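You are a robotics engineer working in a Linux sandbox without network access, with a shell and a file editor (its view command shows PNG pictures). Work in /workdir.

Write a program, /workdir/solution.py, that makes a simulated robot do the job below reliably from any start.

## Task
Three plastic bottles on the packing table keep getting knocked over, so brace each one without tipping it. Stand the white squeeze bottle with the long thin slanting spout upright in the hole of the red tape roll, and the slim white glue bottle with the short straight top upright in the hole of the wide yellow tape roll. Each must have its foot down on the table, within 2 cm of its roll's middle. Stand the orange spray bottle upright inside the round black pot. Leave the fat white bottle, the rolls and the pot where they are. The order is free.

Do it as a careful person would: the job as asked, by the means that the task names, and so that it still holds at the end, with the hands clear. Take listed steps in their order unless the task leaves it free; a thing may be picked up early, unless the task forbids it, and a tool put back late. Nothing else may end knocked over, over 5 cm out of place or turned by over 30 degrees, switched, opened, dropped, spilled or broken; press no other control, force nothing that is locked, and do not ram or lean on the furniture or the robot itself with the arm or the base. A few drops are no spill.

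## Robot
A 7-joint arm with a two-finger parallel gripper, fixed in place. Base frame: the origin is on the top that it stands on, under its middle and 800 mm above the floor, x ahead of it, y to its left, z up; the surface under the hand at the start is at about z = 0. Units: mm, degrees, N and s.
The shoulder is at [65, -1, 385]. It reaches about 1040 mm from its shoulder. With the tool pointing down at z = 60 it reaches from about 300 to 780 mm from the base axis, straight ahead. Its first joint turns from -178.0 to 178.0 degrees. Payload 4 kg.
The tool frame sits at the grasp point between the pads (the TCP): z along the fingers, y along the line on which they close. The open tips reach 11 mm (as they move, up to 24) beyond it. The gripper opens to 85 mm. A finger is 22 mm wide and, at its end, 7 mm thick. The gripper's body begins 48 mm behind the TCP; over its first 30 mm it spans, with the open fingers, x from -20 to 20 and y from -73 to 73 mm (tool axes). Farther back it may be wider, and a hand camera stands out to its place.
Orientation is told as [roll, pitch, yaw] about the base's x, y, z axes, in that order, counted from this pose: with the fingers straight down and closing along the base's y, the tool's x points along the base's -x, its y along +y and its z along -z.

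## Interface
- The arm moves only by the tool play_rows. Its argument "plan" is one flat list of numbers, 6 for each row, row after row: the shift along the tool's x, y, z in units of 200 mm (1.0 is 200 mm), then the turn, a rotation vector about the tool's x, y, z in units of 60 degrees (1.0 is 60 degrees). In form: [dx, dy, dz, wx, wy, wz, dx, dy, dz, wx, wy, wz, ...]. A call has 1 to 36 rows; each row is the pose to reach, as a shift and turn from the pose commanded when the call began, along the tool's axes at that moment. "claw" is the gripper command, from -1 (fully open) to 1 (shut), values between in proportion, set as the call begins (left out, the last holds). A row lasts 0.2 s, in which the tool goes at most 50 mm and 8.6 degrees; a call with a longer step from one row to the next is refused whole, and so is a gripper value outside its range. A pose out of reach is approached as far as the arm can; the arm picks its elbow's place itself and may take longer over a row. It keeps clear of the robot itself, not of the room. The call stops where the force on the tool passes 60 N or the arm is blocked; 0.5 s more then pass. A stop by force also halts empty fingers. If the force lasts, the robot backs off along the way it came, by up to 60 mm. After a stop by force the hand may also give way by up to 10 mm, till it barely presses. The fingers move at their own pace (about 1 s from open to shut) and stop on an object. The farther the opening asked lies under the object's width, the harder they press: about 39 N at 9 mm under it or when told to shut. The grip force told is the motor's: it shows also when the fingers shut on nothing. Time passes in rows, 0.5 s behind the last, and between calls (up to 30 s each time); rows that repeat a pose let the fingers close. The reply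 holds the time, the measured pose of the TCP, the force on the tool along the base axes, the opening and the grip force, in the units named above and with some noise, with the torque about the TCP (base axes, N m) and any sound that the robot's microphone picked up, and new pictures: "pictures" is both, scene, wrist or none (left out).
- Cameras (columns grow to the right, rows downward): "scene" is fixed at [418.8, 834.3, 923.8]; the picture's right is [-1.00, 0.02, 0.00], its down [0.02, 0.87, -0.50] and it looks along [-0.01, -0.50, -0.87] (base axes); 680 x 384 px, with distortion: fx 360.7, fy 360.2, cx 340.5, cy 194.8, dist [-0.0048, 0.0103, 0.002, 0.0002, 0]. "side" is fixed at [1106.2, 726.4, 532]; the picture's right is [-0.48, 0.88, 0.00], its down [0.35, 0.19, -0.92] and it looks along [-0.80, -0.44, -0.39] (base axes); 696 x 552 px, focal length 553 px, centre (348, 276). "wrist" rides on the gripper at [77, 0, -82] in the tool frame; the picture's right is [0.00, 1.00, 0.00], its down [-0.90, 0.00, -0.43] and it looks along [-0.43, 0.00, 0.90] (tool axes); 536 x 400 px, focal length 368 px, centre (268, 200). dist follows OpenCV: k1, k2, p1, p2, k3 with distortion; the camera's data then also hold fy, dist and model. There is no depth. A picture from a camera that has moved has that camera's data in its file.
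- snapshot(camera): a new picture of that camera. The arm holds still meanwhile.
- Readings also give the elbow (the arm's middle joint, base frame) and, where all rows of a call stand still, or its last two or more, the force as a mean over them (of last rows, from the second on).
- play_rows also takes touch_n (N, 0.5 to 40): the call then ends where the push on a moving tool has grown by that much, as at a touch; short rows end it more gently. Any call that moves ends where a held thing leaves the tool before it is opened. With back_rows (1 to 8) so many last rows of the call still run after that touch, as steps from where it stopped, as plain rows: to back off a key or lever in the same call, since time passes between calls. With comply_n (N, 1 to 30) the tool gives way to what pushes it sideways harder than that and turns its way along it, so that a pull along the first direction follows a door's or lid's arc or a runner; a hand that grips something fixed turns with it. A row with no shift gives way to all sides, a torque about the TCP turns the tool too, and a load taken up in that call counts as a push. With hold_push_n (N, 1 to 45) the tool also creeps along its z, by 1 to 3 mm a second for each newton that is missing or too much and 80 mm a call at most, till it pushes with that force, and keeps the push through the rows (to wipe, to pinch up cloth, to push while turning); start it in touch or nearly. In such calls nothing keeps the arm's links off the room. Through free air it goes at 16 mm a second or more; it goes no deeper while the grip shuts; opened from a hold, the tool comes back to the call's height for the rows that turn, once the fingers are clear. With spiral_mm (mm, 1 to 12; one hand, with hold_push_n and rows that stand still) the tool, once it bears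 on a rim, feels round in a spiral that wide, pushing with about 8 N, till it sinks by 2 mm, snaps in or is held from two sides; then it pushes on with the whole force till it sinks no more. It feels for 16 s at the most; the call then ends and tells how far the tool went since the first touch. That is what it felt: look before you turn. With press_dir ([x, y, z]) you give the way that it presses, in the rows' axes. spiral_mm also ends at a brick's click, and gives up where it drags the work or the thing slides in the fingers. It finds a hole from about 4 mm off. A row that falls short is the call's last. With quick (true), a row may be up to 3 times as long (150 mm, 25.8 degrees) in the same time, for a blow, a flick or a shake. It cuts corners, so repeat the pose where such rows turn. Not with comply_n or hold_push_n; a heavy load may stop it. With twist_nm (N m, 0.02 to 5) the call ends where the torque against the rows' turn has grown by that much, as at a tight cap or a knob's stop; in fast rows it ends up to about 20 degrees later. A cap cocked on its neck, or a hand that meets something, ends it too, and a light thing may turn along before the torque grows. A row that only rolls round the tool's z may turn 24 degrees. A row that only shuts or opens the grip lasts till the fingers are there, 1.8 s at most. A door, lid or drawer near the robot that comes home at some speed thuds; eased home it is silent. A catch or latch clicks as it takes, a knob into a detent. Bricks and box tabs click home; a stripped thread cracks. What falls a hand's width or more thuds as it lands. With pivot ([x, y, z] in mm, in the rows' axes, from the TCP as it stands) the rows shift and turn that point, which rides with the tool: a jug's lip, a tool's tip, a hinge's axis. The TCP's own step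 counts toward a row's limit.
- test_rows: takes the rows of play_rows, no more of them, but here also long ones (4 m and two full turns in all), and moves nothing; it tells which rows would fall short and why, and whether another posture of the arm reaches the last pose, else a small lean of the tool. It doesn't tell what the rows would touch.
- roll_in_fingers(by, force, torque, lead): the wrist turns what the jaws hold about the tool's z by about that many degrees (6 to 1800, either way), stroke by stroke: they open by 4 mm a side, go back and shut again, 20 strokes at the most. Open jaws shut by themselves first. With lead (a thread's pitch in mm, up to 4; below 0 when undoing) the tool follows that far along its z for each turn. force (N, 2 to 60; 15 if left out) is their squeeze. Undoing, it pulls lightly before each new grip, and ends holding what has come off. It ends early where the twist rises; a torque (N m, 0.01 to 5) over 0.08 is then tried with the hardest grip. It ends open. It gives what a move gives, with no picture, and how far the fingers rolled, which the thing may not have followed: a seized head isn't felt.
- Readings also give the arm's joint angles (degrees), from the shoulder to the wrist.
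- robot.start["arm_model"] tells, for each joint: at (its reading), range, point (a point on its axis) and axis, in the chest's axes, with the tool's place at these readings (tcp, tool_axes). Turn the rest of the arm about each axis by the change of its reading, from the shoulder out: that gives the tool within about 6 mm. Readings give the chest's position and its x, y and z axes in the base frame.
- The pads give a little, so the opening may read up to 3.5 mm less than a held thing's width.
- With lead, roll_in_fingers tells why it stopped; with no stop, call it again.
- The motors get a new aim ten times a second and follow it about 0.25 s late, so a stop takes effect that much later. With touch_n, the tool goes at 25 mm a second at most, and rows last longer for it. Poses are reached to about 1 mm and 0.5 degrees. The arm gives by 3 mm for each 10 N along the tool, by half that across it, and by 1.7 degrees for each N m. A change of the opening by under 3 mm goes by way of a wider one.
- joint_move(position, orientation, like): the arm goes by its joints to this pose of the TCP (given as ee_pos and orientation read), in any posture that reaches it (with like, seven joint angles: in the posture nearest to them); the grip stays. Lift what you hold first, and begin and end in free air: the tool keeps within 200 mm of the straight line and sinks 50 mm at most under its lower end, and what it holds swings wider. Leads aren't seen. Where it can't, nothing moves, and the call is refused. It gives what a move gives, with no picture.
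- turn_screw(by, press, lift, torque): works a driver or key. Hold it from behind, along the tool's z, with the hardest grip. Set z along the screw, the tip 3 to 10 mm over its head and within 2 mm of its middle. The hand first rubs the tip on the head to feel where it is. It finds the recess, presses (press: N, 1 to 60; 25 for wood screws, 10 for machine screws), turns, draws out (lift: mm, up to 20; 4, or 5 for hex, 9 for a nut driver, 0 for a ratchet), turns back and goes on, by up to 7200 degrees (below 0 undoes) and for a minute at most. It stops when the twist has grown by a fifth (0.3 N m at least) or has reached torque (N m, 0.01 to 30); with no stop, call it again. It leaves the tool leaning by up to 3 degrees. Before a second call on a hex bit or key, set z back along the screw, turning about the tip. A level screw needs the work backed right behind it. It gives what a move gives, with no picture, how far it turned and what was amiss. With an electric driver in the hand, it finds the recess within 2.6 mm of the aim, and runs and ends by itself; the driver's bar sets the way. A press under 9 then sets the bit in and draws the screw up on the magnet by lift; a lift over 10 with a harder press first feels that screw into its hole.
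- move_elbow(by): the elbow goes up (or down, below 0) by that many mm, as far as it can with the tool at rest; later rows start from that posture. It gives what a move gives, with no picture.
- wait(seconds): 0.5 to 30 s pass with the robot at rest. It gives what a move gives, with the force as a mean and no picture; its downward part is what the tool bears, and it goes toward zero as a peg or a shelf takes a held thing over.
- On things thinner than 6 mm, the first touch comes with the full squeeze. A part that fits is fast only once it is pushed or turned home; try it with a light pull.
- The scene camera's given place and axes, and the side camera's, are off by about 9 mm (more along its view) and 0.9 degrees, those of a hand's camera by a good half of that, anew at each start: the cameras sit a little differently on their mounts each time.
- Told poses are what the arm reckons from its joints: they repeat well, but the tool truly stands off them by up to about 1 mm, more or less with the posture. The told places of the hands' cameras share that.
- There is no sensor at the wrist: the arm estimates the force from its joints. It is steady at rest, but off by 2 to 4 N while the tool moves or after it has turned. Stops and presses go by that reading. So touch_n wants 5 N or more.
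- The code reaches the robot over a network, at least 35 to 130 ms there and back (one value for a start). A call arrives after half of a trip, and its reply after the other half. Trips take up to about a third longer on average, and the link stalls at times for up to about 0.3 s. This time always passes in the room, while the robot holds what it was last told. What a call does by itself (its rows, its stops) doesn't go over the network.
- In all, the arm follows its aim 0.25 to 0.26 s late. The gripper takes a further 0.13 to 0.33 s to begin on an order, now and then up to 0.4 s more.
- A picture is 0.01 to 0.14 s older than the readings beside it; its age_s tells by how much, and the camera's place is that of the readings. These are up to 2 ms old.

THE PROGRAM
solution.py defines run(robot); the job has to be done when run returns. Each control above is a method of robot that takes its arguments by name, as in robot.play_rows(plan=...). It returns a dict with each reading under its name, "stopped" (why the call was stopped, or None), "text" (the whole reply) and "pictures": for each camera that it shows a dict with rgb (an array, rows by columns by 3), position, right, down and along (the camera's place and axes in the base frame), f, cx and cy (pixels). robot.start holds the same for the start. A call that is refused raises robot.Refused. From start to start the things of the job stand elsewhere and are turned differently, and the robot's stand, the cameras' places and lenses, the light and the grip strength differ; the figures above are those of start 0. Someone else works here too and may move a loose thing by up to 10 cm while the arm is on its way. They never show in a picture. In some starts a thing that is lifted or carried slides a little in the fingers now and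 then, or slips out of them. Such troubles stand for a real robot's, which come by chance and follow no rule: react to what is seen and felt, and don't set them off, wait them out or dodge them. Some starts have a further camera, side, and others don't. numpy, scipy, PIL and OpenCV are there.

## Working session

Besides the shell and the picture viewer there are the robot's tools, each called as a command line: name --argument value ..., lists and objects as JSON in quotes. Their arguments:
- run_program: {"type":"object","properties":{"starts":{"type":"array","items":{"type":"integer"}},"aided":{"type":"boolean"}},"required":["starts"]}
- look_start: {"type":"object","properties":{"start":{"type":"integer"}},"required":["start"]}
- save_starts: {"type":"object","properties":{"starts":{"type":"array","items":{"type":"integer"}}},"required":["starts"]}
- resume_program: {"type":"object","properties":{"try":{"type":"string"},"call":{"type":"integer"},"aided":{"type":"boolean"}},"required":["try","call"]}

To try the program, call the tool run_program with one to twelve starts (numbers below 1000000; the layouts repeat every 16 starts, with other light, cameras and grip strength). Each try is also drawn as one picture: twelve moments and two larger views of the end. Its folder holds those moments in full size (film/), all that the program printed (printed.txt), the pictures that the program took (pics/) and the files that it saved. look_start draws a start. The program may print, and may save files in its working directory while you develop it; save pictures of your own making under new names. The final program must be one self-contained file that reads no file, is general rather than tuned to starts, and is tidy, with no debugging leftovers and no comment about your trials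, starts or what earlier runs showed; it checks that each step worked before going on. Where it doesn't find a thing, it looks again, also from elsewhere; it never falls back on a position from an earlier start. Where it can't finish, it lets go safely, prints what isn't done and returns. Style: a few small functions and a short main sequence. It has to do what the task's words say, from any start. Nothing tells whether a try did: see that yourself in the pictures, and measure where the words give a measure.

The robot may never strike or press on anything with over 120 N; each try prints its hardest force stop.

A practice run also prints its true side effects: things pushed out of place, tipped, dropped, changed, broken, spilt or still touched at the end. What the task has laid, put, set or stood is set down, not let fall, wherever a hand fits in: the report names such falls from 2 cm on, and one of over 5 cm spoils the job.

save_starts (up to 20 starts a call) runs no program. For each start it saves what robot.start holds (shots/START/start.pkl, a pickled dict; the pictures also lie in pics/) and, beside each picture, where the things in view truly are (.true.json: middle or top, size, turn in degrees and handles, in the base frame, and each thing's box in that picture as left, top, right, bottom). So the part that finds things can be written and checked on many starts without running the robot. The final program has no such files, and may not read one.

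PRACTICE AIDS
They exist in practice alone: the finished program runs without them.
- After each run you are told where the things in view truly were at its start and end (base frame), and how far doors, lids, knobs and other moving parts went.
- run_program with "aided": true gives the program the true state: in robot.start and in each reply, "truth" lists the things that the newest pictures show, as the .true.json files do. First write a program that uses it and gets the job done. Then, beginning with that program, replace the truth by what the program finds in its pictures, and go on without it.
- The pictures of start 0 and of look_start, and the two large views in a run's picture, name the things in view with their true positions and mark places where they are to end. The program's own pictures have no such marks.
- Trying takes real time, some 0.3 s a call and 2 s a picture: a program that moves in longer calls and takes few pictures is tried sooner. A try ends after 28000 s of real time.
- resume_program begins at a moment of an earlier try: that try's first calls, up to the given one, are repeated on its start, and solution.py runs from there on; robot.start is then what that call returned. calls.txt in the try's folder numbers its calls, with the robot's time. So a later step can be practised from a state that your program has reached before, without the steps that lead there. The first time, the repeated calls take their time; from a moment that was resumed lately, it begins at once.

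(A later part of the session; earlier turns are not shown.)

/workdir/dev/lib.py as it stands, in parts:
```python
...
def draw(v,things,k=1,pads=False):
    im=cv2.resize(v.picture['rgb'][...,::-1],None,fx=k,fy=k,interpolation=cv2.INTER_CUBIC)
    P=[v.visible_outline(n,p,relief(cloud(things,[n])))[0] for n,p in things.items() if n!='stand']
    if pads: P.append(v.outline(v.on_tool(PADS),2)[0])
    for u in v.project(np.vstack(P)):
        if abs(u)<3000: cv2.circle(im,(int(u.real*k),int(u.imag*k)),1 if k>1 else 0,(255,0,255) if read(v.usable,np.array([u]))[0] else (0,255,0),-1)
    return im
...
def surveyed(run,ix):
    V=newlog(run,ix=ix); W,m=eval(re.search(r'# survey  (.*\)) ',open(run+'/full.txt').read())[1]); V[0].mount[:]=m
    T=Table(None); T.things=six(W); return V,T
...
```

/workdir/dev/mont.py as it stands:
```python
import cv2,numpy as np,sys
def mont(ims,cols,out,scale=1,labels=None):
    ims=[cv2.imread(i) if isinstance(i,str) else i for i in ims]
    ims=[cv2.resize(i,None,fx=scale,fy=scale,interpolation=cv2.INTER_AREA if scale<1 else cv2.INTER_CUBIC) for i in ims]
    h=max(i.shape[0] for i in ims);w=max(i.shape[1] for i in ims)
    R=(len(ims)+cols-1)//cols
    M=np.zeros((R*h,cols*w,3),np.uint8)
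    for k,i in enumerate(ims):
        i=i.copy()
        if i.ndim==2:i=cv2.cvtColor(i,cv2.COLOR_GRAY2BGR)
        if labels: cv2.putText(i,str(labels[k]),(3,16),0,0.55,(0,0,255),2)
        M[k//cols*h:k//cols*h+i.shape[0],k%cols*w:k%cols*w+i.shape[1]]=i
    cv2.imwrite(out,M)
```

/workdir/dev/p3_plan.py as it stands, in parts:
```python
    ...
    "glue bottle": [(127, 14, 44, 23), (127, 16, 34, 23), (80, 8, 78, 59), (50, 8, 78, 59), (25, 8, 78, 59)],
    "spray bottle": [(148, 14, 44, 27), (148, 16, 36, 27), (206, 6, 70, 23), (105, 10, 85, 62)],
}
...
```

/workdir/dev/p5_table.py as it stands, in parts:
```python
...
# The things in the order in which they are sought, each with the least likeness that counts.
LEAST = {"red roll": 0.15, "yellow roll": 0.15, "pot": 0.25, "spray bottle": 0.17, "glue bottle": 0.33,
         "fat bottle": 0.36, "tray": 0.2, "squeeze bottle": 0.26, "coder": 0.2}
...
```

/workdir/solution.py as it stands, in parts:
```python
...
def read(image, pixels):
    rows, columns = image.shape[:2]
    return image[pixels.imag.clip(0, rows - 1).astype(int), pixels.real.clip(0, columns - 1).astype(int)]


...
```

View /workdir/runs/013_start35/film.png

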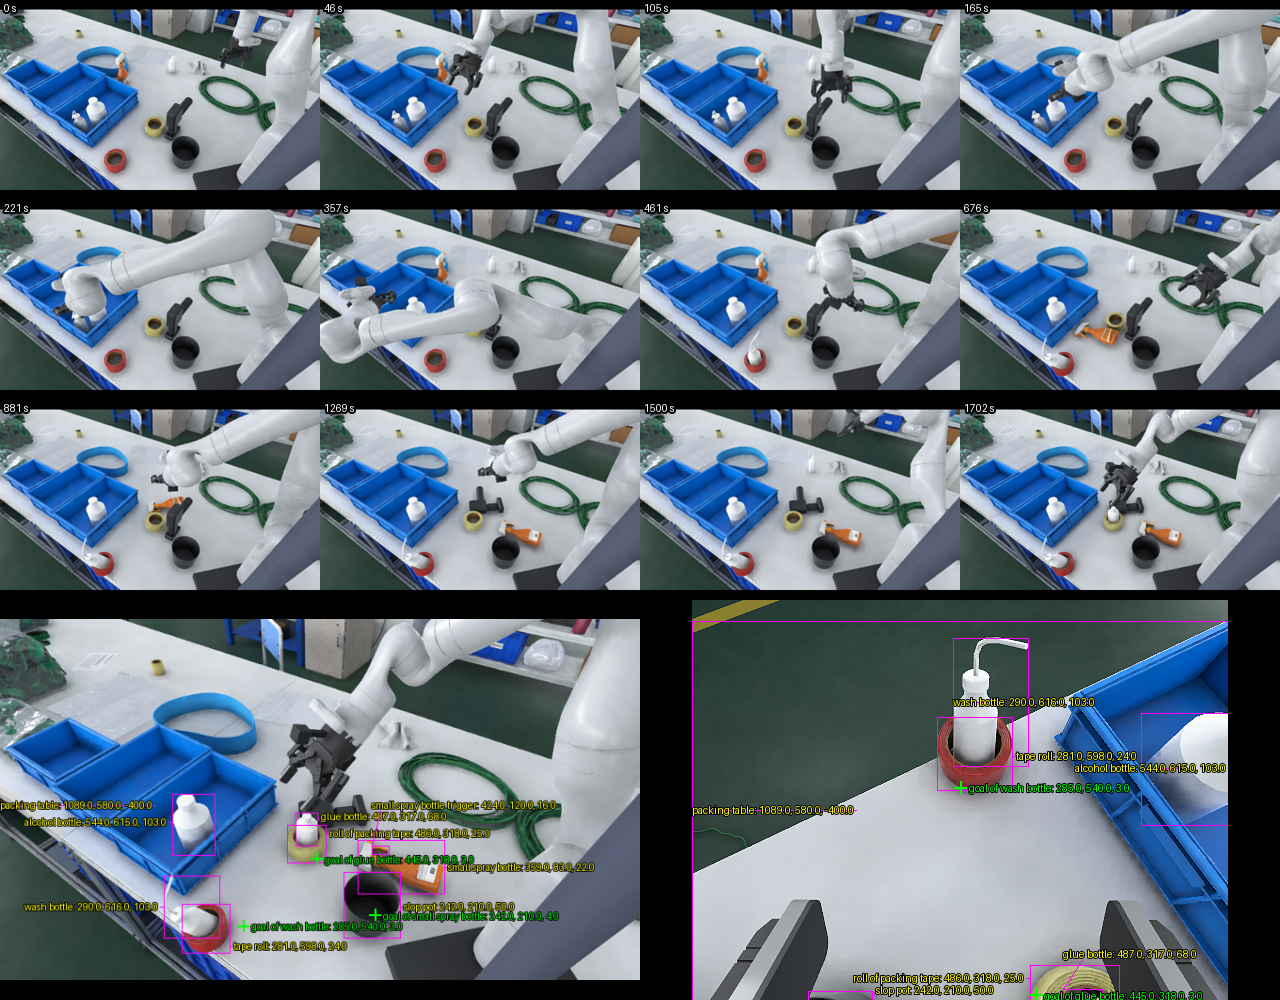

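```bash
cd /workdir/dev; grep -E "^# (inspect spray|weighed spray)" ../runs/013_start36/full.txt | tail -42 | cut -c1-110 | grep -B1 True; echo; for r in ../runs/01[0-3]_start*; do grep -B1 -E "^# inspect spray bottle \(True" $r/full.txt | grep weighed | sed -E 's/.*bottle \[\((-?[0-9]+), \[[^]]* (-?[0-9]+), -?[0-9]+\]\).*/\1:\2/; s/:0$//' | tr '\n' ' '; echo $(basename $r); done
```

```text
# weighed spray bottle [(42, [647, 150, 0, 48, 0, 0]), (41, [645, 150, 0, 48, 0, 0]), (41, [646, 149, 0, 48, 0
# inspect spray bottle (True, [array([646.6, 150.2,   0. ,  50.8,   0. ,   0. ])]) 1.4s
# weighed spray bottle [(47, [647, 150, 0, 48, 0, 0]), (47, [646, 149, 0, 48, 0, 0]), (47, [646, 149, 0, 48, 0
# inspect spray bottle (True, [array([646.4, 149.4,   0. ,  50. ,   0. ,   0. ])]) 1.6s
--
# weighed spray bottle [(18, [553, 287, 0, 132, 0, 0]), (18, [552, 286, 0, 300, 0, 0]), (17, [553, 288, 0, 132
# inspect spray bottle (True, [array([551.6, 286.6,   0. , 128.4,   0. ,   0. ])]) 52.2s
--
# weighed spray bottle [(17, [551, 290, 0, 132, 0, 0]), (17, [552, 293, 0, 144, 0, 0]), (17, [552, 293, 0, 144
# inspect spray bottle (True, [array([549.7, 288.6,   0. , 129.3,   0. ,   0. ])]) 44.7s
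--
# weighed spray bottle [(18, [552, 289, 0, 120, 0, 0]), (17, [554, 290, 0, 120, 0, 0]), (16, [553, 289, 0, 120
# inspect spray bottle (True, [array([551.7, 288.5,   0. , 118.8,   0. ,   0. ])]) 52.0s

010_start100
010_start101
010_start102
010_start110
011_start16
011_start17
011_start18
011_start19
011_start22
011_start23
011_start27
011_start28
012_start25
012_start32
012_start33
012_start34
012_start35
012_start36
012_start37
012_start38
012_start39
012_start42
012_start44
012_start46
44 45 48 59 59 013_start25
49 51 49:92 47 46 48 013_start32
46 47 48 47 013_start34
51 50 54 41:97 44:90 48:97 46:98 013_start35
42 47 18 17 18 013_start36
52 49 42 41 013_start37
47 46 50 50 54 013_start38
51 51 40:108 40:95 39:97 013_start44
44 46 31:23 37:80 51 43:98 46:92 013_start46
```

```bash
cd /workdir/dev; grep -h "plan_righting spray" ../runs/01[0-3]_start*/full.txt | cut -c1-130; python - <<'E'
from lib import *
V,T=surveyed('../runs/013_start35',[71,93])
P=[np.array([590,102,33,86,95,87.]),np.array([643,20,33,100,95,86.])]
mont([draw(v,{'spray bottle':p,'stand':np.zeros(6)},2) for v,p in zip(V,P)],2,'/tmp/a.png',0.75)
E
```

```text
# plan_righting spray bottle None 0.4s
# plan_righting spray bottle None 0.4s
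# plan_righting spray bottle None 0.4s
# plan_righting spray bottle None 0.4s
# plan_righting spray bottle None 0.4s
# plan_righting spray bottle None 0.5s
# plan_righting spray bottle None 0.4s
# plan_righting spray bottle None 0.4s
# plan_righting spray bottle None 0.4s
# plan_righting spray bottle None 0.4s
# plan_righting spray bottle None 0.4s
# plan_righting spray bottle None 0.4s
# plan_righting spray bottle None 0.4s
# plan_righting spray bottle None 0.4s
# plan_righting spray bottle None 0.5s
# plan_righting spray bottle None 0.5s
# plan_righting spray bottle None 0.4s
# plan_righting spray bottle None 0.4s
# plan_righting spray bottle None 0.4s
# plan_righting spray bottle None 0.4s
# plan_righting spray bottle None 0.5s
# plan_righting spray bottle None 0.5s
# plan_righting spray bottle None 0.4s
# plan_righting spray bottle None 0.4s
# plan_righting spray bottle None 0.5s
# plan_righting spray bottle None 0.4s
# plan_righting spray bottle (Hold(height=206, depth=6, opening=70, width=23, tilt=45, lift=30, sag=18), array([213.6, 477.4, 183.
# plan_righting spray bottle (Hold(height=148, depth=12, opening=44, width=27, tilt=74, lift=30, sag=18), array([194.2, 441.8, 138
# plan_righting spray bottle ((148, 14, 44, 27, 82), [568, 243, 34, -74, -13, -5], [640, 209, 150, -41, 82, 0]) 3.8s
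# plan_righting spray bottle ((30, 16, 36, 27, 15), [444, 446, 35, 58, 9, 0], [600, 246, 45, 85, 15, 0]) 2.8s
# plan_righting spray bottle ((148, 14, 44, 27, 90), [602, 250, 34, 85, -5, 7], [649, 286, 148, 87, 90, 0]) 6.5s
# plan_righting spray bottle ((148, 14, 44, 27, 90), [619, 166, 34, 99, -5, 6], [648, 236, 148, 83, 90, 0]) 5.0s
# plan_righting spray bottle ((206, 6, 70, 23, 45), [565, -185, 204, -24, 42, 23], [547, -203, 210, 38, 45, 0]) 3.7s
# plan_righting spray bottle ((148, 14, 44, 27, 82), [646, -208, 62, -38, 3, 60], [639, -258, 150, 37, 82, 0]) 8.3s
```

View /tmp/a.png

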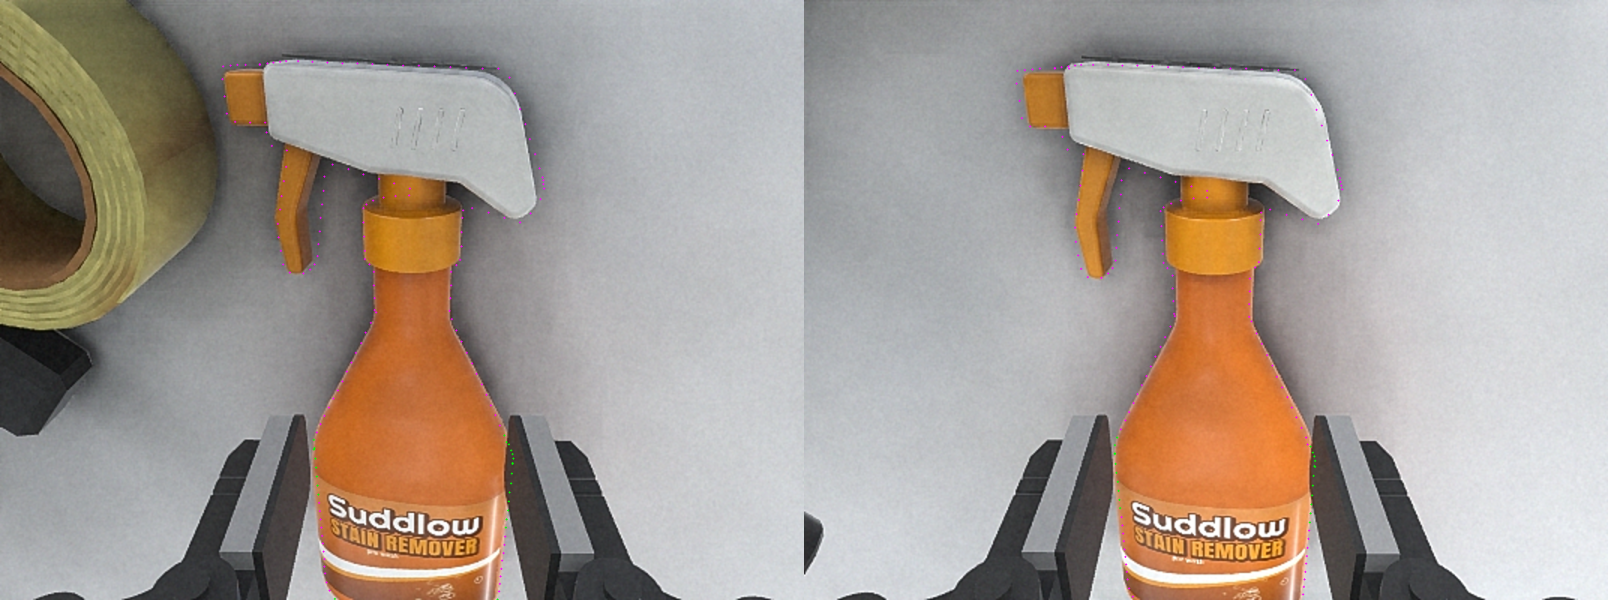

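```bash
cd /workdir/dev; export OMP_NUM_THREADS=1 OPENBLAS_NUM_THREADS=1; cat t20.py; ls sets; timeout 500 python t20.py $(ls sets | sed 's/.pkl//') 2>&1 | cut -c1-200 | tail -30
```

```text
from lib import *
def show(T,vs,n,g,fall=False):
    H=T.heights(n); sp=np.array([T.ground(s) for s in g[:3]+square(100,100)])
    f=T.weighed(n,search_fallen(vs,n,sp,H,(30,60,90)) if fall else search(vs,n,sp,H))
    return '%.0f/%.0f'%(100*max([v for v,p in f if apart(p,g)<20]+[0]),100*max([v for v,p in f if apart(p,g)>20]+[0])) if f else '-'
for k in map(int,sys.argv[1:]):
    T,C=testset(k); o=''; V=T.overview
    for n in ('squeeze bottle','glue bottle','fat bottle','spray bottle'):
        f=T.weighed(n,search(V,n,coloured_spots(V,n,SPOTS),T.heights(n)))
        g=standing((593,111,0)) if (k,n)==(16,'glue bottle') else T.things[n]
        o+=' %s %.0f/%.0f '%(n[:2],100*max([v for v,p in f if apart(p,T.things[n])<20]+[0]),100*max([v for v,p in f if apart(p,T.things[n])>20]+[0]))+show(T,C[n][:2],n,g)
    for n,m in (('squeeze bottle','glue bottle'),('glue bottle','squeeze bottle')):
        p=T.things.pop(m); o+=' %s-on-%s '%(n[:2],m[:2])+show(T,C[m][:2],n,standing((593,111,0)) if (k,m)==(16,'glue bottle') else p); T.things[m]=p
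    print(k,'sat %.2f'%np.mean([(v.picture['rgb'].min(2)>250).mean() for v in V]),o,flush=True)
100.pkl
101.pkl
102.pkl
110.pkl
16.pkl
17.pkl
18.pkl
19.pkl
22.pkl
23.pkl
27.pkl
28.pkl
100 sat 0.00  sq 40/30 50/10 gl 70/28 72/21 fa 55/34 55/17 sp 50/0 51/0 sq-on-gl 40/27 gl-on-sq 11/14
101 sat 0.00  sq 40/27 42/9 gl 73/24 70/18 fa 59/28 59/15 sp 50/17 48/11 sq-on-gl 28/21 gl-on-sq 29/13
102 sat 0.00  sq 44/29 44/13 gl 68/25 68/14 fa 49/33 58/23 sp 55/0 46/0 sq-on-gl 24/11 gl-on-sq 32/20
110 sat 0.03  sq 45/24 50/6 gl 60/18 70/22 fa 61/25 63/25 sp 50/20 52/0 sq-on-gl 29/22 gl-on-sq 43/6
16 sat 0.34  sq 46/24 42/20 gl 46/27 38/14 fa 64/37 56/36 sp 33/15 33/0 sq-on-gl 16/19 gl-on-sq 27/20
17 sat 0.00  sq 44/17 44/20 gl 64/16 62/21 fa 51/32 55/14 sp 51/0 50/0 sq-on-gl 33/18 gl-on-sq 26/14
18 sat 0.00  sq 40/23 43/0 gl 78/25 69/19 fa 54/29 56/14 sp 43/0 45/0 sq-on-gl 27/30 gl-on-sq 25/0
19 sat 0.00  sq 42/31 45/0 gl 57/27 65/21 fa 62/37 60/13 sp 52/19 52/0 sq-on-gl 22/18 gl-on-sq 31/12
22 sat 0.00  sq 43/28 43/0 gl 74/30 67/12 fa 59/29 55/34 sp 55/0 52/0 sq-on-gl 24/9 gl-on-sq 30/0
23 sat 0.02  sq 43/27 45/14 gl 80/28 71/24 fa 59/44 54/18 sp 55/0 52/0 sq-on-gl 28/20 gl-on-sq 29/13
27 sat 0.00  sq 39/32 45/2 gl 76/30 64/23 fa 62/30 62/16 sp 54/13 55/0 sq-on-gl 29/16 gl-on-sq 30/0
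28 sat 0.01  sq 46/26 45/14 gl 72/15 67/13 fa 63/34 57/20 sp 50/0 50/0 sq-on-gl 23/15 gl-on-sq 32/9
```

```bash
cd /workdir/dev; export OMP_NUM_THREADS=1 OPENBLAS_NUM_THREADS=1; sed -i 's/"spray bottle": 0.17, "glue/"spray bottle": 0.23, "glue/' p5_table.py; sed -i 's/"spray bottle": \[(148, 14, 44, 27), (148, 16/"spray bottle": [(148, 16/' p3_plan.py; grep -n '"spray bottle": \[(148' p3_plan.py; cat p[1-9]_*.py spy.py > ../solution.py; python -c "import ast;ast.parse(open('../solution.py').read())"
```

```text
21:    "spray bottle": [(148, 16, 36, 27), (206, 6, 70, 23), (105, 10, 85, 62)],
```

run_program --starts '[200,201,202,203,204,205,206,207,208,209,210,211]'

```text
start 200: the program ran to its end; ended at 894 s after 207 calls; force stops 0; side effects: none; picture: runs/014_start200/film.png
truly, at the start (base frame, mm): wash bottle middle [489.0, 635.0, 102.0], turned 5.0 degrees; packing table middle [1089.0, 509.0, -400.0], turned -135.0 degrees; glue bottle middle [754.0, 65.0, 68.0], turned -63.0 degrees; small spray bottle middle [854.0, 157.0, 112.0], turned 150.0 degrees; slop pot top [252.0, 223.0, 4.0], turned 76.0 degrees; hand coder middle [439.0, 113.0, 103.0], turned -135.0 degrees; roll of packing tape middle [540.0, 310.0, 25.0], turned -135.0 degrees; small spray bottle trigger middle [881.0, 142.0, 180.0], turned to -0.0 degrees (shut 0.0, open 20.0); slop pot middle [252.0, 223.0, 50.0], turned 76.0 degrees
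truly, at the end (base frame, mm): wash bottle middle [287.0, 441.0, 94.0], turned -15.0 degrees; packing table middle [1089.0, 509.0, -400.0], turned -135.0 degrees; glue bottle middle [541.0, 310.0, 68.0], turned -54.0 degrees; small spray bottle middle [259.0, 220.0, 116.0], turned 157.0 degrees; small spray bottle trigger middle [287.0, 208.0, 184.0], turned to -0.0 degrees (shut 0.0, open 20.0); hand coder middle [439.0, 113.0, 103.0], turned -135.0 degrees; tape roll middle [307.0, 436.0, 24.0], turned -135.0 degrees; slop pot middle [252.0, 223.0, 50.0], turned 76.0 degrees; alcohol bottle middle [544.0, 544.0, 103.0], turned -135.0 degrees; roll of packing tape middle [540.0, 310.0, 25.0], turned -135.0 degrees; sorting tray middle [619.0, 541.0, 58.0], turned -135.0 degrees
truly, parts that move: small spray bottle trigger turns from 0 (shut) to 20 (open) degrees: -0 at the start, -0 to -0 on the way, -0 at the end

start 201: the program ran to its end; ended at 873 s after 209 calls; force stops 0; side effects: none; picture: runs/014_start201/film.png
truly, at the start (base frame, mm): wash bottle middle [489.0, 635.0, 102.0], turned 5.0 degrees; packing table middle [1089.0, 509.0, -400.0], turned -135.0 degrees; glue bottle middle [653.0, 40.0, 68.0], turned 41.0 degrees; small spray bottle middle [849.0, 46.0, 112.0], turned 126.0 degrees; slop pot top [300.0, 488.0, 4.0], turned 83.0 degrees; tape roll middle [223.0, 332.0, 24.0], turned -135.0 degrees; slop pot middle [300.0, 488.0, 50.0], turned 83.0 degrees; hand coder middle [439.0, 113.0, 103.0], turned -135.0 degrees; roll of packing tape middle [478.0, 216.0, 25.0], turned -135.0 degrees; alcohol bottle middle [544.0, 545.0, 103.0], turned -135.0 degrees
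truly, at the end (base frame, mm): wash bottle middle [238.0, 319.0, 94.0], turned 142.0 degrees; packing table middle [1089.0, 509.0, -400.0], turned -135.0 degrees; glue bottle middle [479.0, 214.0, 68.0], turned -90.0 degrees; small spray bottle middle [306.0, 488.0, 116.0], turned -143.0 degrees; hand coder middle [439.0, 113.0, 103.0], turned -135.0 degrees; small spray bottle trigger middle [331.0, 506.0, 184.0], turned to -0.0 degrees (shut 0.0, open 20.0); tape roll middle [223.0, 332.0, 24.0], turned -135.0 degrees; roll of packing tape middle [478.0, 216.0, 25.0], turned -135.0 degrees; slop pot middle [300.0, 488.0, 50.0], turned 83.0 degrees
truly, parts that move: small spray bottle trigger turns from 0 (shut) to 20 (open) degrees: -0 at the start, -0 to -0 on the way, -0 at the end

start 202: the program ran to its end; ended at 978 s after 216 calls; force stops 0; side effects: none; picture: runs/014_start202/film.png
truly, at the start (base frame, mm): wash bottle middle [454.0, 670.0, 102.0], turned 5.0 degrees; packing table middle [1053.0, 545.0, -400.0], turned -135.0 degrees; glue bottle middle [945.0, 17.0, 68.0], turned -57.0 degrees; small spray bottle middle [743.0, 350.0, 112.0], turned -67.0 degrees; slop pot top [184.0, 410.0, 4.0], turned -140.0 degrees; coiled green belt middle [594.0, -269.0, 10.0], turned -135.0 degrees; hand coder middle [404.0, 148.0, 103.0], turned -135.0 degrees; roll of packing tape middle [538.0, 210.0, 25.0], turned -135.0 degrees
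truly, at the end (base frame, mm): wash bottle middle [292.0, 505.0, 94.0], turned -6.0 degrees; packing table middle [1053.0, 545.0, -400.0], turned -135.0 degrees; glue bottle middle [539.0, 209.0, 68.0], turned -89.0 degrees; small spray bottle middle [179.0, 417.0, 116.0], turned -62.0 degrees; slop pot top [184.0, 410.0, 4.0], turned -140.0 degrees; hand coder middle [404.0, 148.0, 103.0], turned -135.0 degrees; small spray bottle trigger middle [164.0, 444.0, 184.0], turned to -0.0 degrees (shut 0.0, open 20.0); roll of packing tape middle [538.0, 210.0, 25.0], turned -135.0 degrees; slop pot middle [184.0, 410.0, 50.0], turned -140.0 degrees; tape roll middle [313.0, 503.0, 24.0], turned -135.0 degrees
truly, parts that move: small spray bottle trigger turns from 0 (shut) to 20 (open) degrees: -0 at the start, -0 to -0 on the way, -0 at the end

start 203: the program ran to its end; ended at 932 s after 203 calls; force stops 0; side effects: none; picture: runs/014_start203/film.png
truly, at the start (base frame, mm): wash bottle middle [489.0, 705.0, 102.0], turned 5.0 degrees; packing table middle [1089.0, 580.0, -400.0], turned -135.0 degrees; glue bottle middle [600.0, 48.0, 68.0], turned 24.0 degrees; small spray bottle middle [668.0, 205.0, 112.0], turned -106.0 degrees; slop pot middle [152.0, 392.0, 50.0], turned -52.0 degrees; hand coder middle [439.0, 183.0, 103.0], turned -135.0 degrees; tape roll middle [360.0, 450.0, 24.0], turned -135.0 degrees
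truly, at the end (base frame, mm): wash bottle middle [339.0, 451.0, 94.0], turned 0.0 degrees; packing table middle [1089.0, 580.0, -400.0], turned -135.0 degrees; glue bottle middle [781.0, 268.0, 68.0], turned 9.0 degrees; small spray bottle middle [149.0, 402.0, 116.0], turned -58.0 degrees; alcohol bottle middle [544.0, 615.0, 103.0], turned -135.0 degrees; hand coder middle [439.0, 183.0, 103.0], turned -135.0 degrees; roll of packing tape middle [783.0, 267.0, 25.0], turned -135.0 degrees; sorting tray middle [619.0, 612.0, 58.0], turned -135.0 degrees
truly, parts that move: small spray bottle trigger turns from 0 (shut) to 20 (open) degrees: -0 at the start, -0 to -0 on the way, -0 at the end

start 204: the simulator could not run this start; take another

start 205: the program ran to its end; ended at 1130 s after 288 calls; force stops 0; side effects: none; picture: runs/014_start205/film.png
truly, at the start (base frame, mm): wash bottle middle [454.0, 741.0, 102.0], turned 5.0 degrees; packing table middle [1054.0, 615.0, -400.0], turned -135.0 degrees; glue bottle middle [798.0, 155.0, 68.0], turned 111.0 degrees; small spray bottle middle [780.0, 298.0, 112.0], turned -19.0 degrees; slop pot top [24.0, 376.0, 4.0], turned -140.0 degrees; hand coder middle [404.0, 219.0, 103.0], turned -135.0 degrees; coiled green belt middle [594.0, -198.0, 10.0], turned -135.0 degrees
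truly, at the end (base frame, mm): wash bottle middle [372.0, 544.0, 94.0], turned 21.0 degrees; packing table middle [1054.0, 615.0, -400.0], turned -135.0 degrees; glue bottle middle [501.0, 364.0, 68.0], turned 85.0 degrees; small spray bottle middle [32.0, 371.0, 116.0], turned 140.0 degrees; hand coder middle [404.0, 219.0, 103.0], turned -135.0 degrees; small spray bottle trigger middle [56.0, 351.0, 184.0], turned to -0.0 degrees (shut 0.0, open 20.0); tape roll middle [390.0, 552.0, 24.0], turned -135.0 degrees; roll of packing tape middle [502.0, 362.0, 25.0], turned -135.0 degrees; alcohol bottle middle [509.0, 651.0, 103.0], turned -135.0 degrees; slop pot middle [24.0, 376.0, 50.0], turned -140.0 degrees
truly, parts that move: small spray bottle trigger turns from 0 (shut) to 20 (open) degrees: -0 at the start, -0 to -0 on the way, -0 at the end
spray bottle: stopped in row 7: the held thing left the tool
spray bottle: stopped in row 7: the held thing left the tool
spray bottle: stopped in row 20: the held thing left the tool

start 206: the program ran to its end; ended at 1265 s after 249 calls; force stops 0; side effects: none; picture: runs/014_start206/film.png
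truly, at the start (base frame, mm): wash bottle middle [795.0, 153.0, 102.0], turned -40.0 degrees; packing table middle [1130.0, -360.0, -400.0], turned 180.0 degrees; glue bottle middle [572.0, -536.0, 68.0], turned 31.0 degrees; small spray bottle middle [873.0, -286.0, 112.0], turned 111.0 degrees; hand coder middle [390.0, -181.0, 103.0], turned 180.0 degrees; tape roll middle [619.0, -37.0, 24.0], turned 180.0 degrees; roll of packing tape middle [542.0, -367.0, 25.0], turned 180.0 degrees; slop pot middle [411.0, 57.0, 50.0], turned -45.0 degrees; alcohol bottle middle [770.0, 50.0, 103.0], turned 180.0 degrees; small spray bottle trigger middle [884.0, -315.0, 180.0], turned to -0.0 degrees (shut 0.0, open 20.0); sorting tray middle [820.0, -5.0, 58.0], turned 180.0 degrees
truly, at the end (base frame, mm): wash bottle middle [603.0, -27.0, 94.0], turned -27.0 degrees; packing table middle [1130.0, -360.0, -400.0], turned 180.0 degrees; glue bottle middle [544.0, -366.0, 68.0], turned 23.0 degrees; small spray bottle middle [420.0, 51.0, 116.0], turned 135.0 degrees; hand coder middle [390.0, -181.0, 103.0], turned 180.0 degrees; small spray bottle trigger middle [442.0, 30.0, 184.0], turned to -0.0 degrees (shut 0.0, open 20.0); roll of packing tape middle [542.0, -367.0, 25.0], turned 180.0 degrees; tape roll middle [619.0, -37.0, 24.0], turned 180.0 degrees; slop pot middle [411.0, 57.0, 50.0], turned -45.0 degrees
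truly, parts that move: small spray bottle trigger turns from 0 (shut) to 20 (open) degrees: -0 at the start, -0 to -0 on the way, -0 at the end
spray bottle: stopped in row 12: the held thing left the tool
spray bottle: stopped in row 9: the held thing left the tool
spray bottle: stopped in row 8: the held thing left the tool

start 207: the program ran to its end; ended at 890 s after 195 calls; force stops 0; side effects: none; picture: runs/014_start207/film.png
truly, at the start (base frame, mm): wash bottle middle [454.0, 670.0, 102.0], turned 5.0 degrees; packing table middle [1053.0, 545.0, -400.0], turned -135.0 degrees; glue bottle middle [561.0, 48.0, 68.0], turned 163.0 degrees; small spray bottle middle [771.0, 229.0, 112.0], turned -138.0 degrees; slop pot top [182.0, 265.0, 4.0], turned -61.0 degrees; tape roll middle [347.0, 411.0, 24.0], turned -135.0 degrees; slop pot middle [182.0, 265.0, 50.0], turned -61.0 degrees; alcohol bottle middle [509.0, 580.0, 103.0], turned -135.0 degrees; hand coder middle [404.0, 148.0, 103.0], turned -135.0 degrees
truly, at the end (base frame, mm): wash bottle middle [325.0, 412.0, 94.0], turned -4.0 degrees; packing table middle [1053.0, 545.0, -400.0], turned -135.0 degrees; glue bottle middle [616.0, 228.0, 68.0], turned 135.0 degrees; small spray bottle middle [173.0, 271.0, 116.0], turned -42.0 degrees; hand coder middle [404.0, 148.0, 103.0], turned -135.0 degrees; small spray bottle trigger middle [151.0, 292.0, 184.0], turned to -0.0 degrees (shut 0.0, open 20.0); tape roll middle [347.0, 411.0, 24.0], turned -135.0 degrees; roll of packing tape middle [619.0, 227.0, 25.0], turned -135.0 degrees; alcohol bottle middle [509.0, 580.0, 103.0], turned -135.0 degrees; slop pot middle [182.0, 265.0, 50.0], turned -61.0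 degrees; sorting tray middle [583.0, 576.0, 58.0], turned -135.0 degrees
truly, parts that move: small spray bottle trigger turns from 0 (shut) to 20 (open) degrees: -0 at the start, -0 to -0 on the way, -0 at the end

start 208: the program ran to its end; ended at 809 s after 205 calls; force stops 0; side effects: none; picture: runs/014_start208/film.png
truly, at the start (base frame, mm): wash bottle middle [454.0, 670.0, 102.0], turned 5.0 degrees; packing table middle [1054.0, 544.0, -400.0], turned -135.0 degrees; glue bottle middle [767.0, 197.0, 68.0], turned 61.0 degrees; small spray bottle middle [612.0, 169.0, 112.0], turned 132.0 degrees; slop pot top [198.0, 247.0, 4.0], turned -120.0 degrees; small spray bottle trigger middle [633.0, 146.0, 180.0], turned to -0.0 degrees (shut 0.0, open 20.0); hand coder middle [404.0, 148.0, 103.0], turned -135.0 degrees
truly, at the end (base frame, mm): wash bottle middle [252.0, 396.0, 94.0], turned 157.0 degrees; packing table middle [1054.0, 544.0, -400.0], turned -135.0 degrees; glue bottle middle [442.0, 406.0, 68.0], turned 153.0 degrees; small spray bottle middle [207.0, 244.0, 116.0], turned 160.0 degrees; small spray bottle trigger middle [236.0, 234.0, 184.0], turned to -0.0 degrees (shut 0.0, open 20.0); tape roll middle [231.0, 405.0, 24.0], turned -135.0 degrees; hand coder middle [404.0, 148.0, 103.0], turned -135.0 degrees; slop pot middle [198.0, 247.0, 50.0], turned -120.0 degrees; roll of packing tape middle [441.0, 407.0, 25.0], turned -135.0 degrees; alcohol bottle middle [509.0, 580.0, 103.0], turned -135.0 degrees
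truly, parts that move: small spray bottle trigger turns from 0 (shut) to 20 (open) degrees: -0 at the start, -0 to -0 on the way, -0 at the end

start 209: the program ran to its end; ended at 887 s after 204 calls; force stops 0; side effects: none; picture: runs/014_start209/film.png
truly, at the start (base frame, mm): wash bottle middle [454.0, 811.0, 102.0], turned 5.0 degrees; packing table middle [1054.0, 686.0, -400.0], turned -135.0 degrees; glue bottle middle [774.0, 78.0, 68.0], turned 125.0 degrees; small spray bottle middle [748.0, 372.0, 112.0], turned 159.0 degrees; slop pot top [199.0, 286.0, 4.0], turned -98.0 degrees; hand coder middle [404.0, 289.0, 103.0], turned -135.0 degrees; slop pot middle [199.0, 286.0, 50.0], turned -98.0 degrees; roll of packing tape middle [462.0, 384.0, 25.0], turned -135.0 degrees; tape roll middle [279.0, 646.0, 24.0], turned -135.0 degrees
truly, at the end (base frame, mm): wash bottle middle [263.0, 633.0, 94.0], turned 34.0 degrees; packing table middle [1054.0, 686.0, -400.0], turned -135.0 degrees; glue bottle middle [461.0, 385.0, 68.0], turned -98.0 degrees; small spray bottle middle [207.0, 285.0, 116.0], turned 172.0 degrees; small spray bottle trigger middle [237.0, 281.0, 184.0], turned to -0.0 degrees (shut 0.0, open 20.0); hand coder middle [404.0, 289.0, 103.0], turned -135.0 degrees; slop pot middle [199.0, 286.0, 50.0], turned -98.0 degrees; roll of packing tape middle [462.0, 384.0, 25.0], turned -135.0 degrees; tape roll middle [279.0, 646.0, 24.0], turned -135.0 degrees
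truly, parts that move: small spray bottle trigger turns from 0 (shut) to 20 (open) degrees: -0 at the start, -0 to -0 on the way, -0 at the end

start 210: the program ran to its end; ended at 865 s after 201 calls; force stops 0; side effects: none; picture: runs/014_start210/film.png
truly, at the start (base frame, mm): wash bottle middle [524.0, 670.0, 102.0], turned 5.0 degrees; packing table middle [1124.0, 545.0, -400.0], turned -135.0 degrees; glue bottle middle [630.0, 55.0, 68.0], turned 156.0 degrees; small spray bottle middle [920.0, 243.0, 112.0], turned 101.0 degrees; slop pot top [252.0, 444.0, 4.0], turned -79.0 degrees; slop pot middle [252.0, 444.0, 50.0], turned -79.0 degrees
truly, at the end (base frame, mm): wash bottle middle [540.0, 266.0, 94.0], turned -41.0 degrees; packing table middle [1124.0, 545.0, -400.0], turned -135.0 degrees; glue bottle middle [748.0, 264.0, 68.0], turned 120.0 degrees; small spray bottle middle [247.0, 464.0, 116.0], turned -78.0 degrees; alcohol bottle middle [580.0, 580.0, 103.0], turned -135.0 degrees; hand coder middle [474.0, 148.0, 103.0], turned -135.0 degrees; tape roll middle [556.0, 254.0, 24.0], turned -135.0 degrees; sorting tray middle [654.0, 576.0, 58.0], turned -135.0 degrees; roll of packing tape middle [749.0, 265.0, 25.0], turned -135.0 degrees; small spray bottle trigger middle [240.0, 494.0, 184.0], turned to -0.0 degrees (shut 0.0, open 20.0)
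truly, parts that move: small spray bottle trigger turns from 0 (shut) to 20 (open) degrees: -0 at the start, -0 to -0 on the way, -0 at the end

start 211: the program did not end by itself; ended at 395 s after 101 calls; force stops 0; side effects: wash bottle tipped; wash bottle was dropped, not set down; picture: runs/014_start211/film.png
truly, at the start (base frame, mm): wash bottle middle [489.0, 705.0, 102.0], turned 5.0 degrees; packing table middle [1089.0, 580.0, -400.0], turned -135.0 degrees; glue bottle middle [958.0, 80.0, 68.0], turned -149.0 degrees; small spray bottle middle [891.0, 454.0, 112.0], turned 143.0 degrees; tape roll middle [285.0, 540.0, 24.0], turned -135.0 degrees; slop pot middle [242.0, 211.0, 50.0], turned -116.0 degrees
truly, at the end (base frame, mm): wash bottle middle [605.0, 679.0, 51.0], turned 94.0 degrees; packing table middle [1089.0, 580.0, -400.0], turned -135.0 degrees; glue bottle middle [958.0, 80.0, 68.0], turned -149.0 degrees; small spray bottle middle [891.0, 454.0, 112.0], turned 143.0 degrees; alcohol bottle middle [544.0, 615.0, 103.0], turned -135.0 degrees; sorting tray middle [619.0, 612.0, 58.0], turned -135.0 degrees; roll of packing tape middle [445.0, 318.0, 25.0], turned -135.0 degrees; tape roll middle [285.0, 540.0, 24.0], turned -135.0 degrees; small spray bottle trigger middle [916.0, 436.0, 180.0], turned to -0.0 degrees (shut 0.0, open 20.0); hand coder middle [439.0, 183.0, 103.0], turned -135.0 degrees
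truly, parts that move: small spray bottle trigger turns from 0 (shut) to 20 (open) degrees: -0 at the start, -0 to -0 on the way, -0 at the end
squeeze bottle: stopped in row 9: the held thing left the tool
```

```bash
cd /workdir/runs/014_start211; ls -la; cat printed.txt; tail -5 calls.txt | cut -c1-200; tail -32 full.txt | cut -c1-170
```

```text
total 1552
drwxr-xr-x  4 agent agent    4096 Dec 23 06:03 .
drwxr-xr-x 82 agent agent    4096 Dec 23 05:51 ..
-rw-r--r--  1 agent agent    2066 Jan  1  1970 calls.txt
drwxr-xr-x  2 agent agent    4096 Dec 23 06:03 film
-rw-r--r--  1 agent agent 1497908 Jan  1  1970 film.png
-rw-r--r--  1 agent agent   12026 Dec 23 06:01 full.txt
drwxr-xr-x  2 agent agent    4096 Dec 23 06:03 pics
-rw-r--r--  1 agent agent      63 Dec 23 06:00 printed.txt
-rw-r--r--  1 agent agent   53071 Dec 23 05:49 solution.py
squeeze bottle: stopped in row 9: the held thing left the tool
97 381.1 s play_rows
98 381.1 s snapshot
99 384.0 s play_rows
100 395.4 s joint_move
101 395.4 s snapshot
78 snap 29 []
79 join 330.4 [450.4, 566.8, 369.8] [70.8, 36.2, 1.6, 79.2, 49.6, 45.5, -81.9] [0.3, -1.8, -2.1] 85.2 0.1 
80 play 331.5 [349.1, 623.4, 370.4] [79.3, 36.0, -0.5, 79.8, 51.7, 45.7, -83.4] [2.2, -0.8, -1.8] 85.2 0.1 
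81 snap 30 []
# weighed squeeze bottle [(42, [509, 707, 8, 180, 0, 0]), (42, [509, 707, 8, 180, 0, 0]), (11, [355, 606, 0, 252, 0, 0])] 0.0s
# inspect squeeze bottle (True, [array([508.7, 706.1,   8. , 179.7,   0. ,   0. ])]) 1.1s
# plan_grasp squeeze bottle [Hold(height=125, depth=14, opening=48, width=31, tilt=67, lift=95, sag=55, reach=720), np.float64(3.5683744178267247), np.float64(-13.6872326
82 play 336.6 [449.7, 566.0, 370.1] [70.1, 35.8, 0.5, 80.0, 51.0, 45.0, -83.1] [0.9, -1.4, -1.7] 85.2 0.0 
83 join 339.2 [575.1, 591.9, 370.2] [70.6, 64.8, 2.5, 38.4, 66.9, 75.7, -98.4] [1.9, 0.5, -1.3] 85.2 0.0 
84 play 340.8 [412.0, 699.5, 370.2] [84.2, 64.2, -0.2, 39.9, 69.7, 75.9, -99.7] [3.0, 0.2, -1.8] 85.2 0.0 
85 play 342.7 [413.3, 699.9, 172.9] [85.3, 80.5, 3.8, 40.2, 70.5, 69.4, -115.6] [0.8, -1.6, -1.5] 48.5 0.1 
86 snap 31 []
# still_there squeeze bottle True 0.0s
# reach_for squeeze bottle None 0.1s
87 play 344.7 [496.4, 705.3, 138.0] [78.4, 88.7, 4.7, 26.6, 69.8, 65.5, -108.4] [2.1, -0.4, -1.8] 48.5 0.1 
88 play 346.6 [496.3, 705.5, 138.3] [78.4, 88.7, 4.7, 26.7, 69.8, 65.5, -108.4] [1.5, -0.1, -1.2] 29.9 33.8 
89 play 348.9 [482.4, 702.1, 333.9] [78.9, 69.0, 1.9, 35.6, 68.3, 69.8, -97.8] [-1.7, 0.2, -0.8] 0.0 19.8 stopped in row 9: the held thing left the tool; the commanded po
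90 play 350.4 [485.7, 700.7, 334.0] [78.8, 69.2, 2.1, 35.3, 68.3, 70.0, -97.8] [2.1, -0.8, -2.5] 47.9 0.0 
91 play 352.5 [402.3, 695.1, 369.1] [85.8, 63.5, 2.5, 41.6, 67.2, 75.7, -100.6] [1.3, 0.5, -0.6] 47.9 0.0 
# PRINT squeeze bottle: stopped in row 9: the held thing left the tool
92 play 354.1 [571.8, 581.8, 369.8] [71.1, 63.3, 3.8, 41.9, 66.1, 75.0, -100.5] [0.3, -0.9, -1.4] 47.9 0.1 
93 join 365.7 [340.3, 364.0, 370.2] [22.6, 18.4, -1.7, 110.1, -54.0, 59.3, 115.4] [0.1, -0.7, -0.2] 47.9 0.1 
94 play 367.2 [340.3, 363.9, 370.1] [22.6, 18.4, -1.7, 110.1, -54.0, 59.3, 115.4] [0.4, -0.9, -0.1] 84.8 0.0 
95 snap 32 []
96 join 379.1 [390.7, 345.8, 369.3] [71.0, 17.9, 1.5, 106.7, 48.7, 54.9, -103.9] [1.5, -0.4, -2.3] 84.8 0.2 
97 play 381.1 [151.3, 469.7, 370.9] [82.2, 20.3, -27.0, 105.9, 57.2, 62.9, -110.8] [1.0, -1.7, -3.7] 84.8 0.1 
98 snap 33 []
# weighed red roll [(59, [285, 539, 0, -4, 0, 0]), (58, [285, 539, 0, -4, 0, 0]), (5, [309, 447, 0, 0, 0, 0])] 0.0s
# inspect red roll (True, [array([285.1, 538.9,   0. ,  -3.7,   0. ,   0. ])]) 0.2s
99 play 384.0 [391.4, 345.9, 369.9] [59.7, 18.7, -13.0, 106.0, 52.7, 58.6, -107.2] [1.3, -1.5, -2.6] 84.8 0.0 
100 join 395.4 [540.5, 532.8, 369.7] [29.8, 52.2, -1.9, 47.8, -44.3, 74.5, 88.5] [2.1, -1.1, -0.3] 84.8 0.1 
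101 snap 34 []
```

View /workdir/runs/014_start211/film.png

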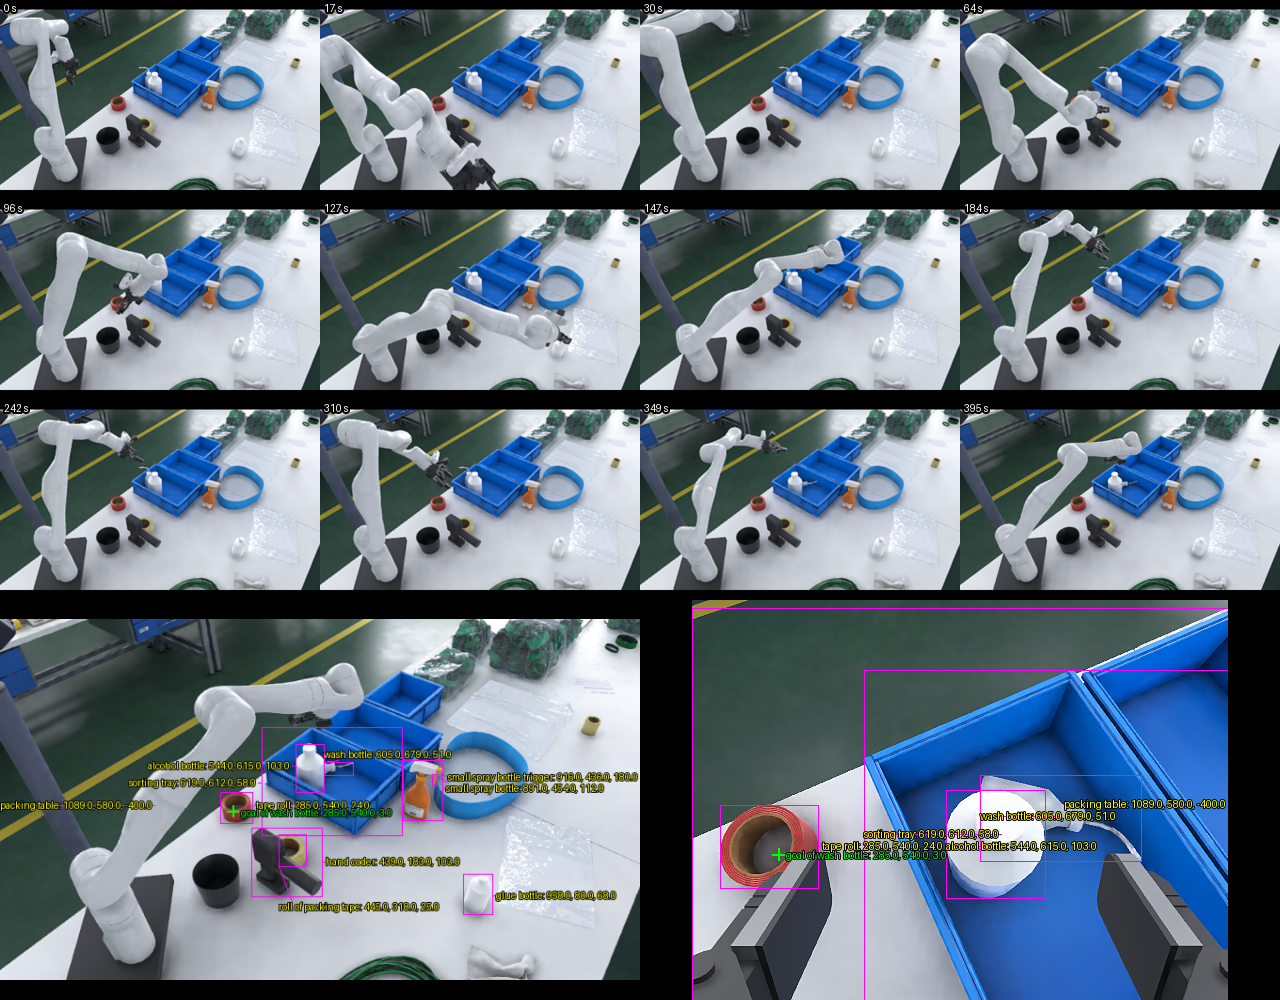

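```bash
free -m; cat /sys/fs/cgroup/memory.max /sys/fs/cgroup/memory.events /sys/fs/cgroup/memory.peak 2>&1; dmesg 2>&1 | tail -8 | cut -c1-220; ls -la /workdir/runs/014_start204 2>&1 | head; tail -3 /workdir/runs/014_start204/full.txt | cut -c1-150; df -h /workdir | tail -1
```

```text
               total        used        free      shared  buff/cache   available
Mem:            3984         335        3601          13         276        3649
Swap:              0           0           0
cat: /sys/fs/cgroup/memory.max: No such file or directory
cat: /sys/fs/cgroup/memory.events: No such file or directory
cat: /sys/fs/cgroup/memory.peak: No such file or directory
bash: line 116: dmesg: command not found
total 104
drwxr-xr-x  4 agent agent  4096 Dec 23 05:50 .
drwxr-xr-x 82 agent agent  4096 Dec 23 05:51 ..
drwxr-xr-x  2 agent agent 12288 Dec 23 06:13 .link
-rw-r--r--  1 agent agent 21961 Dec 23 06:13 full.txt
drwxr-xr-x  2 agent agent  4096 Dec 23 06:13 pics
-rw-r--r--  1 agent agent     0 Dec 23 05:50 printed.txt
-rw-r--r--  1 agent agent 53071 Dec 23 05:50 solution.py
# inspect squeeze bottle (True, [array([264.7, 200.6,   0. , 140.1,   0. ,   0. ])]) 1.1s
183 join 775.8 [387.5, 221.0, 370.1] [-0.9, 13.1, -1.4, 117.6, -51.8, 62.9, 121.7] [1.6, 1.9, -0.5] 85.1 0.0 
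184 snap 58 []
/dev/vda        252G  6.7G   75G   9% /
```

```bash
cd /workdir/dev; cat mock.py; python ev.py ../runs/014_start20[56]
```

```text
# offline smoke test: python mock.py LAYOUT [event]  (runs ../solution.py on a crude kinematic fake)
from lib import *
import runpy,os
W=layout(int(sys.argv[1])); EV=sys.argv[2:]; 
COL={'red roll':(200,40,40),'yellow roll':(200,190,90),'pot':(40,40,40),'spray bottle':(230,120,30),'coder':(60,60,60),'tray':(20,110,210)}
class Fake:
    class Refused(Exception): pass
    def __init__(s): s.p=np.array([80.,452,308]); s.R=np.diag([-1.,1,-1]); s.w=85; s.t=0; s.held=None; s.start=s.read()
    def read(s,stopped=None):
        s.t+=3
        return {'time_s':s.t,'ee_pos':s.p.round(1).tolist(),'orientation':Rotation.from_matrix(s.R*(-1,1,-1)).as_euler('xyz',degrees=True),'gripper_width':s.w,'finger_force':30*(s.w<2 or bool(s.held)),'stopped':stopped,'ft_force':[0,0,0],'joint angles':(posture(s.p,s.R)[0]+[0,0,20,0,0,0,0]).round().tolist(),'pictures':{'wrist':{'rgb':np.zeros((2,2,3))}}}
    def move_elbow(s,by): return s.read()
    def joint_move(s,position,orientation,like): s.p,s.R=tpose({'ee_pos':position,'orientation':orientation}); return s.read()
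    def drop(s):
        n=s.held[0]; p=W[n]; s.held=None; g=np.r_[p[:2],4*(apart(p,W['pot'])<30)]
        W[n]=standing(g,p[3]+p[5]) if p[4]<15 and p[2]<20 else leaning(ROUGH.get(n,n),np.array([680,30,0]),170 if p[2]<60 else 20,90)
    def play_rows(s,plan,claw=None,touch_n=None):
        if claw is not None:
            w=(1-claw)*42.5
            if s.held and w>s.w: s.drop()
            if not s.held:
                for n in HOLDERS:
                    l=(s.p-W[n][:3])@rotation(W[n]); c=CLOUDS[n]; c=c[abs(c[:,2]-l[2])<8]
                    if np.hypot(*l[:2])<20 and len(c):
                        d=np.ptp(c@rotation(W[n]).T@s.R[:,1]) if n[:2]!='sp' else 25
                        if w<d<s.w: s.held=[n,(W[n][:3]-s.p)@s.R,s.R.T@rotation(W[n]),0]; w=d
                s.w=w
        p0,R0=s.p,s.R; rows=np.reshape(plan,(-1,6)); d=np.diff(np.vstack([np.zeros(6),rows]),axis=0)
        assert len(rows)<=36 and np.linalg.norm(d[:,:3],axis=1).max()<=.25
        for r in rows:
            s.p,s.R=p0+R0@r[:3]*200,R0@turned(r[3:]*60)
            if s.held:
                n,o,R,_=s.held; s.held[3]+=1; W[n]=np.r_[s.p+s.R@o,Rotation.from_matrix(s.R@R).as_euler('ZYZ',degrees=True)]
                if touch_n and placed(CLOUDS[ROUGH.get(n,n)],W[n])[:,2].min()<4: return s.read('touch')
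                if s.held[3]==12 and EV:
                    e=EV.pop(0)
                    if e=='slip': s.drop(); s.w=0; return s.read('the held thing left')
                    if e=='sag': s.w=5; s.held[1]=o-40*s.R[2]
        return s.read()
    def snapshot(s,camera):
        ax=s.R@np.array([[0,1,0],[-.903,0,-.43],[-.43,0,.903]]).T; im=np.full((400,536,3),185,np.uint8)
        pic=dict(rgb=im,position=s.p+s.R@[77,0,-82],right=ax[:,0],down=ax[:,1],along=ax[:,2],f=368,cx=268,cy=200)
        v=View(pic,(s.p,s.R),s.w,np.zeros(6))
        P=[(placed(q,p),COL.get(n,(235,235,235))) for n,p in W.items() if n!='stand' for q in SHAPES[n]]+[(q,(70,70,70)) for q in v.on_tool(PADS) if s.w>80]
        for q,c in sorted(P,key=lambda a:-np.linalg.norm(a[0].mean(0)-pic['position'])): im[v.silhouette([q])[0]>0]=c
        return {'pictures':{'wrist':pic}}
import warnings; warnings.simplefilter('ignore')
d='/tmp/mock'+sys.argv[1]; os.makedirs(d,exist_ok=True); os.chdir(d); r=Fake()
runpy.run_path('/workdir/solution.py')['run'](r)
print('mock end',r.t,[(round(apart(W[n],W[h])),round(W[n][4])) for n,h in HOLDERS.items()])
== ../runs/014_start205
  278.4 69 surveyed
  496.2 126 SLIP [740.0, 250.7, 255.3]
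  500.1 128 PRINT spray bottle: stopped in row 7: the held thing left the tool
  562.7 147 SLIP [738.5, 252.6, 256.1]
  566.5 149 PRINT spray bottle: stopped in row 7: the held thing left the tool
  646.0 170 SLIP [515.1, 240.6, 291.4]
  649.9 172 PRINT spray bottle: stopped in row 20: the held thing left the tool
== ../runs/014_start206
  295.4 60 surveyed
  514.7 106 SLIP [772.9, -313.8, 256.2]
  519.4 108 PRINT spray bottle: stopped in row 12: the held thing left the tool
  621.6 129 SLIP [753.9, -325.6, 257.3]
  626.2 131 PRINT spray bottle: stopped in row 9: the held thing left the tool
  727.5 152 SLIP [755.2, -330.3, 256.1]
  732.1 154 PRINT spray bottle: stopped in row 8: the held thing left the tool
```

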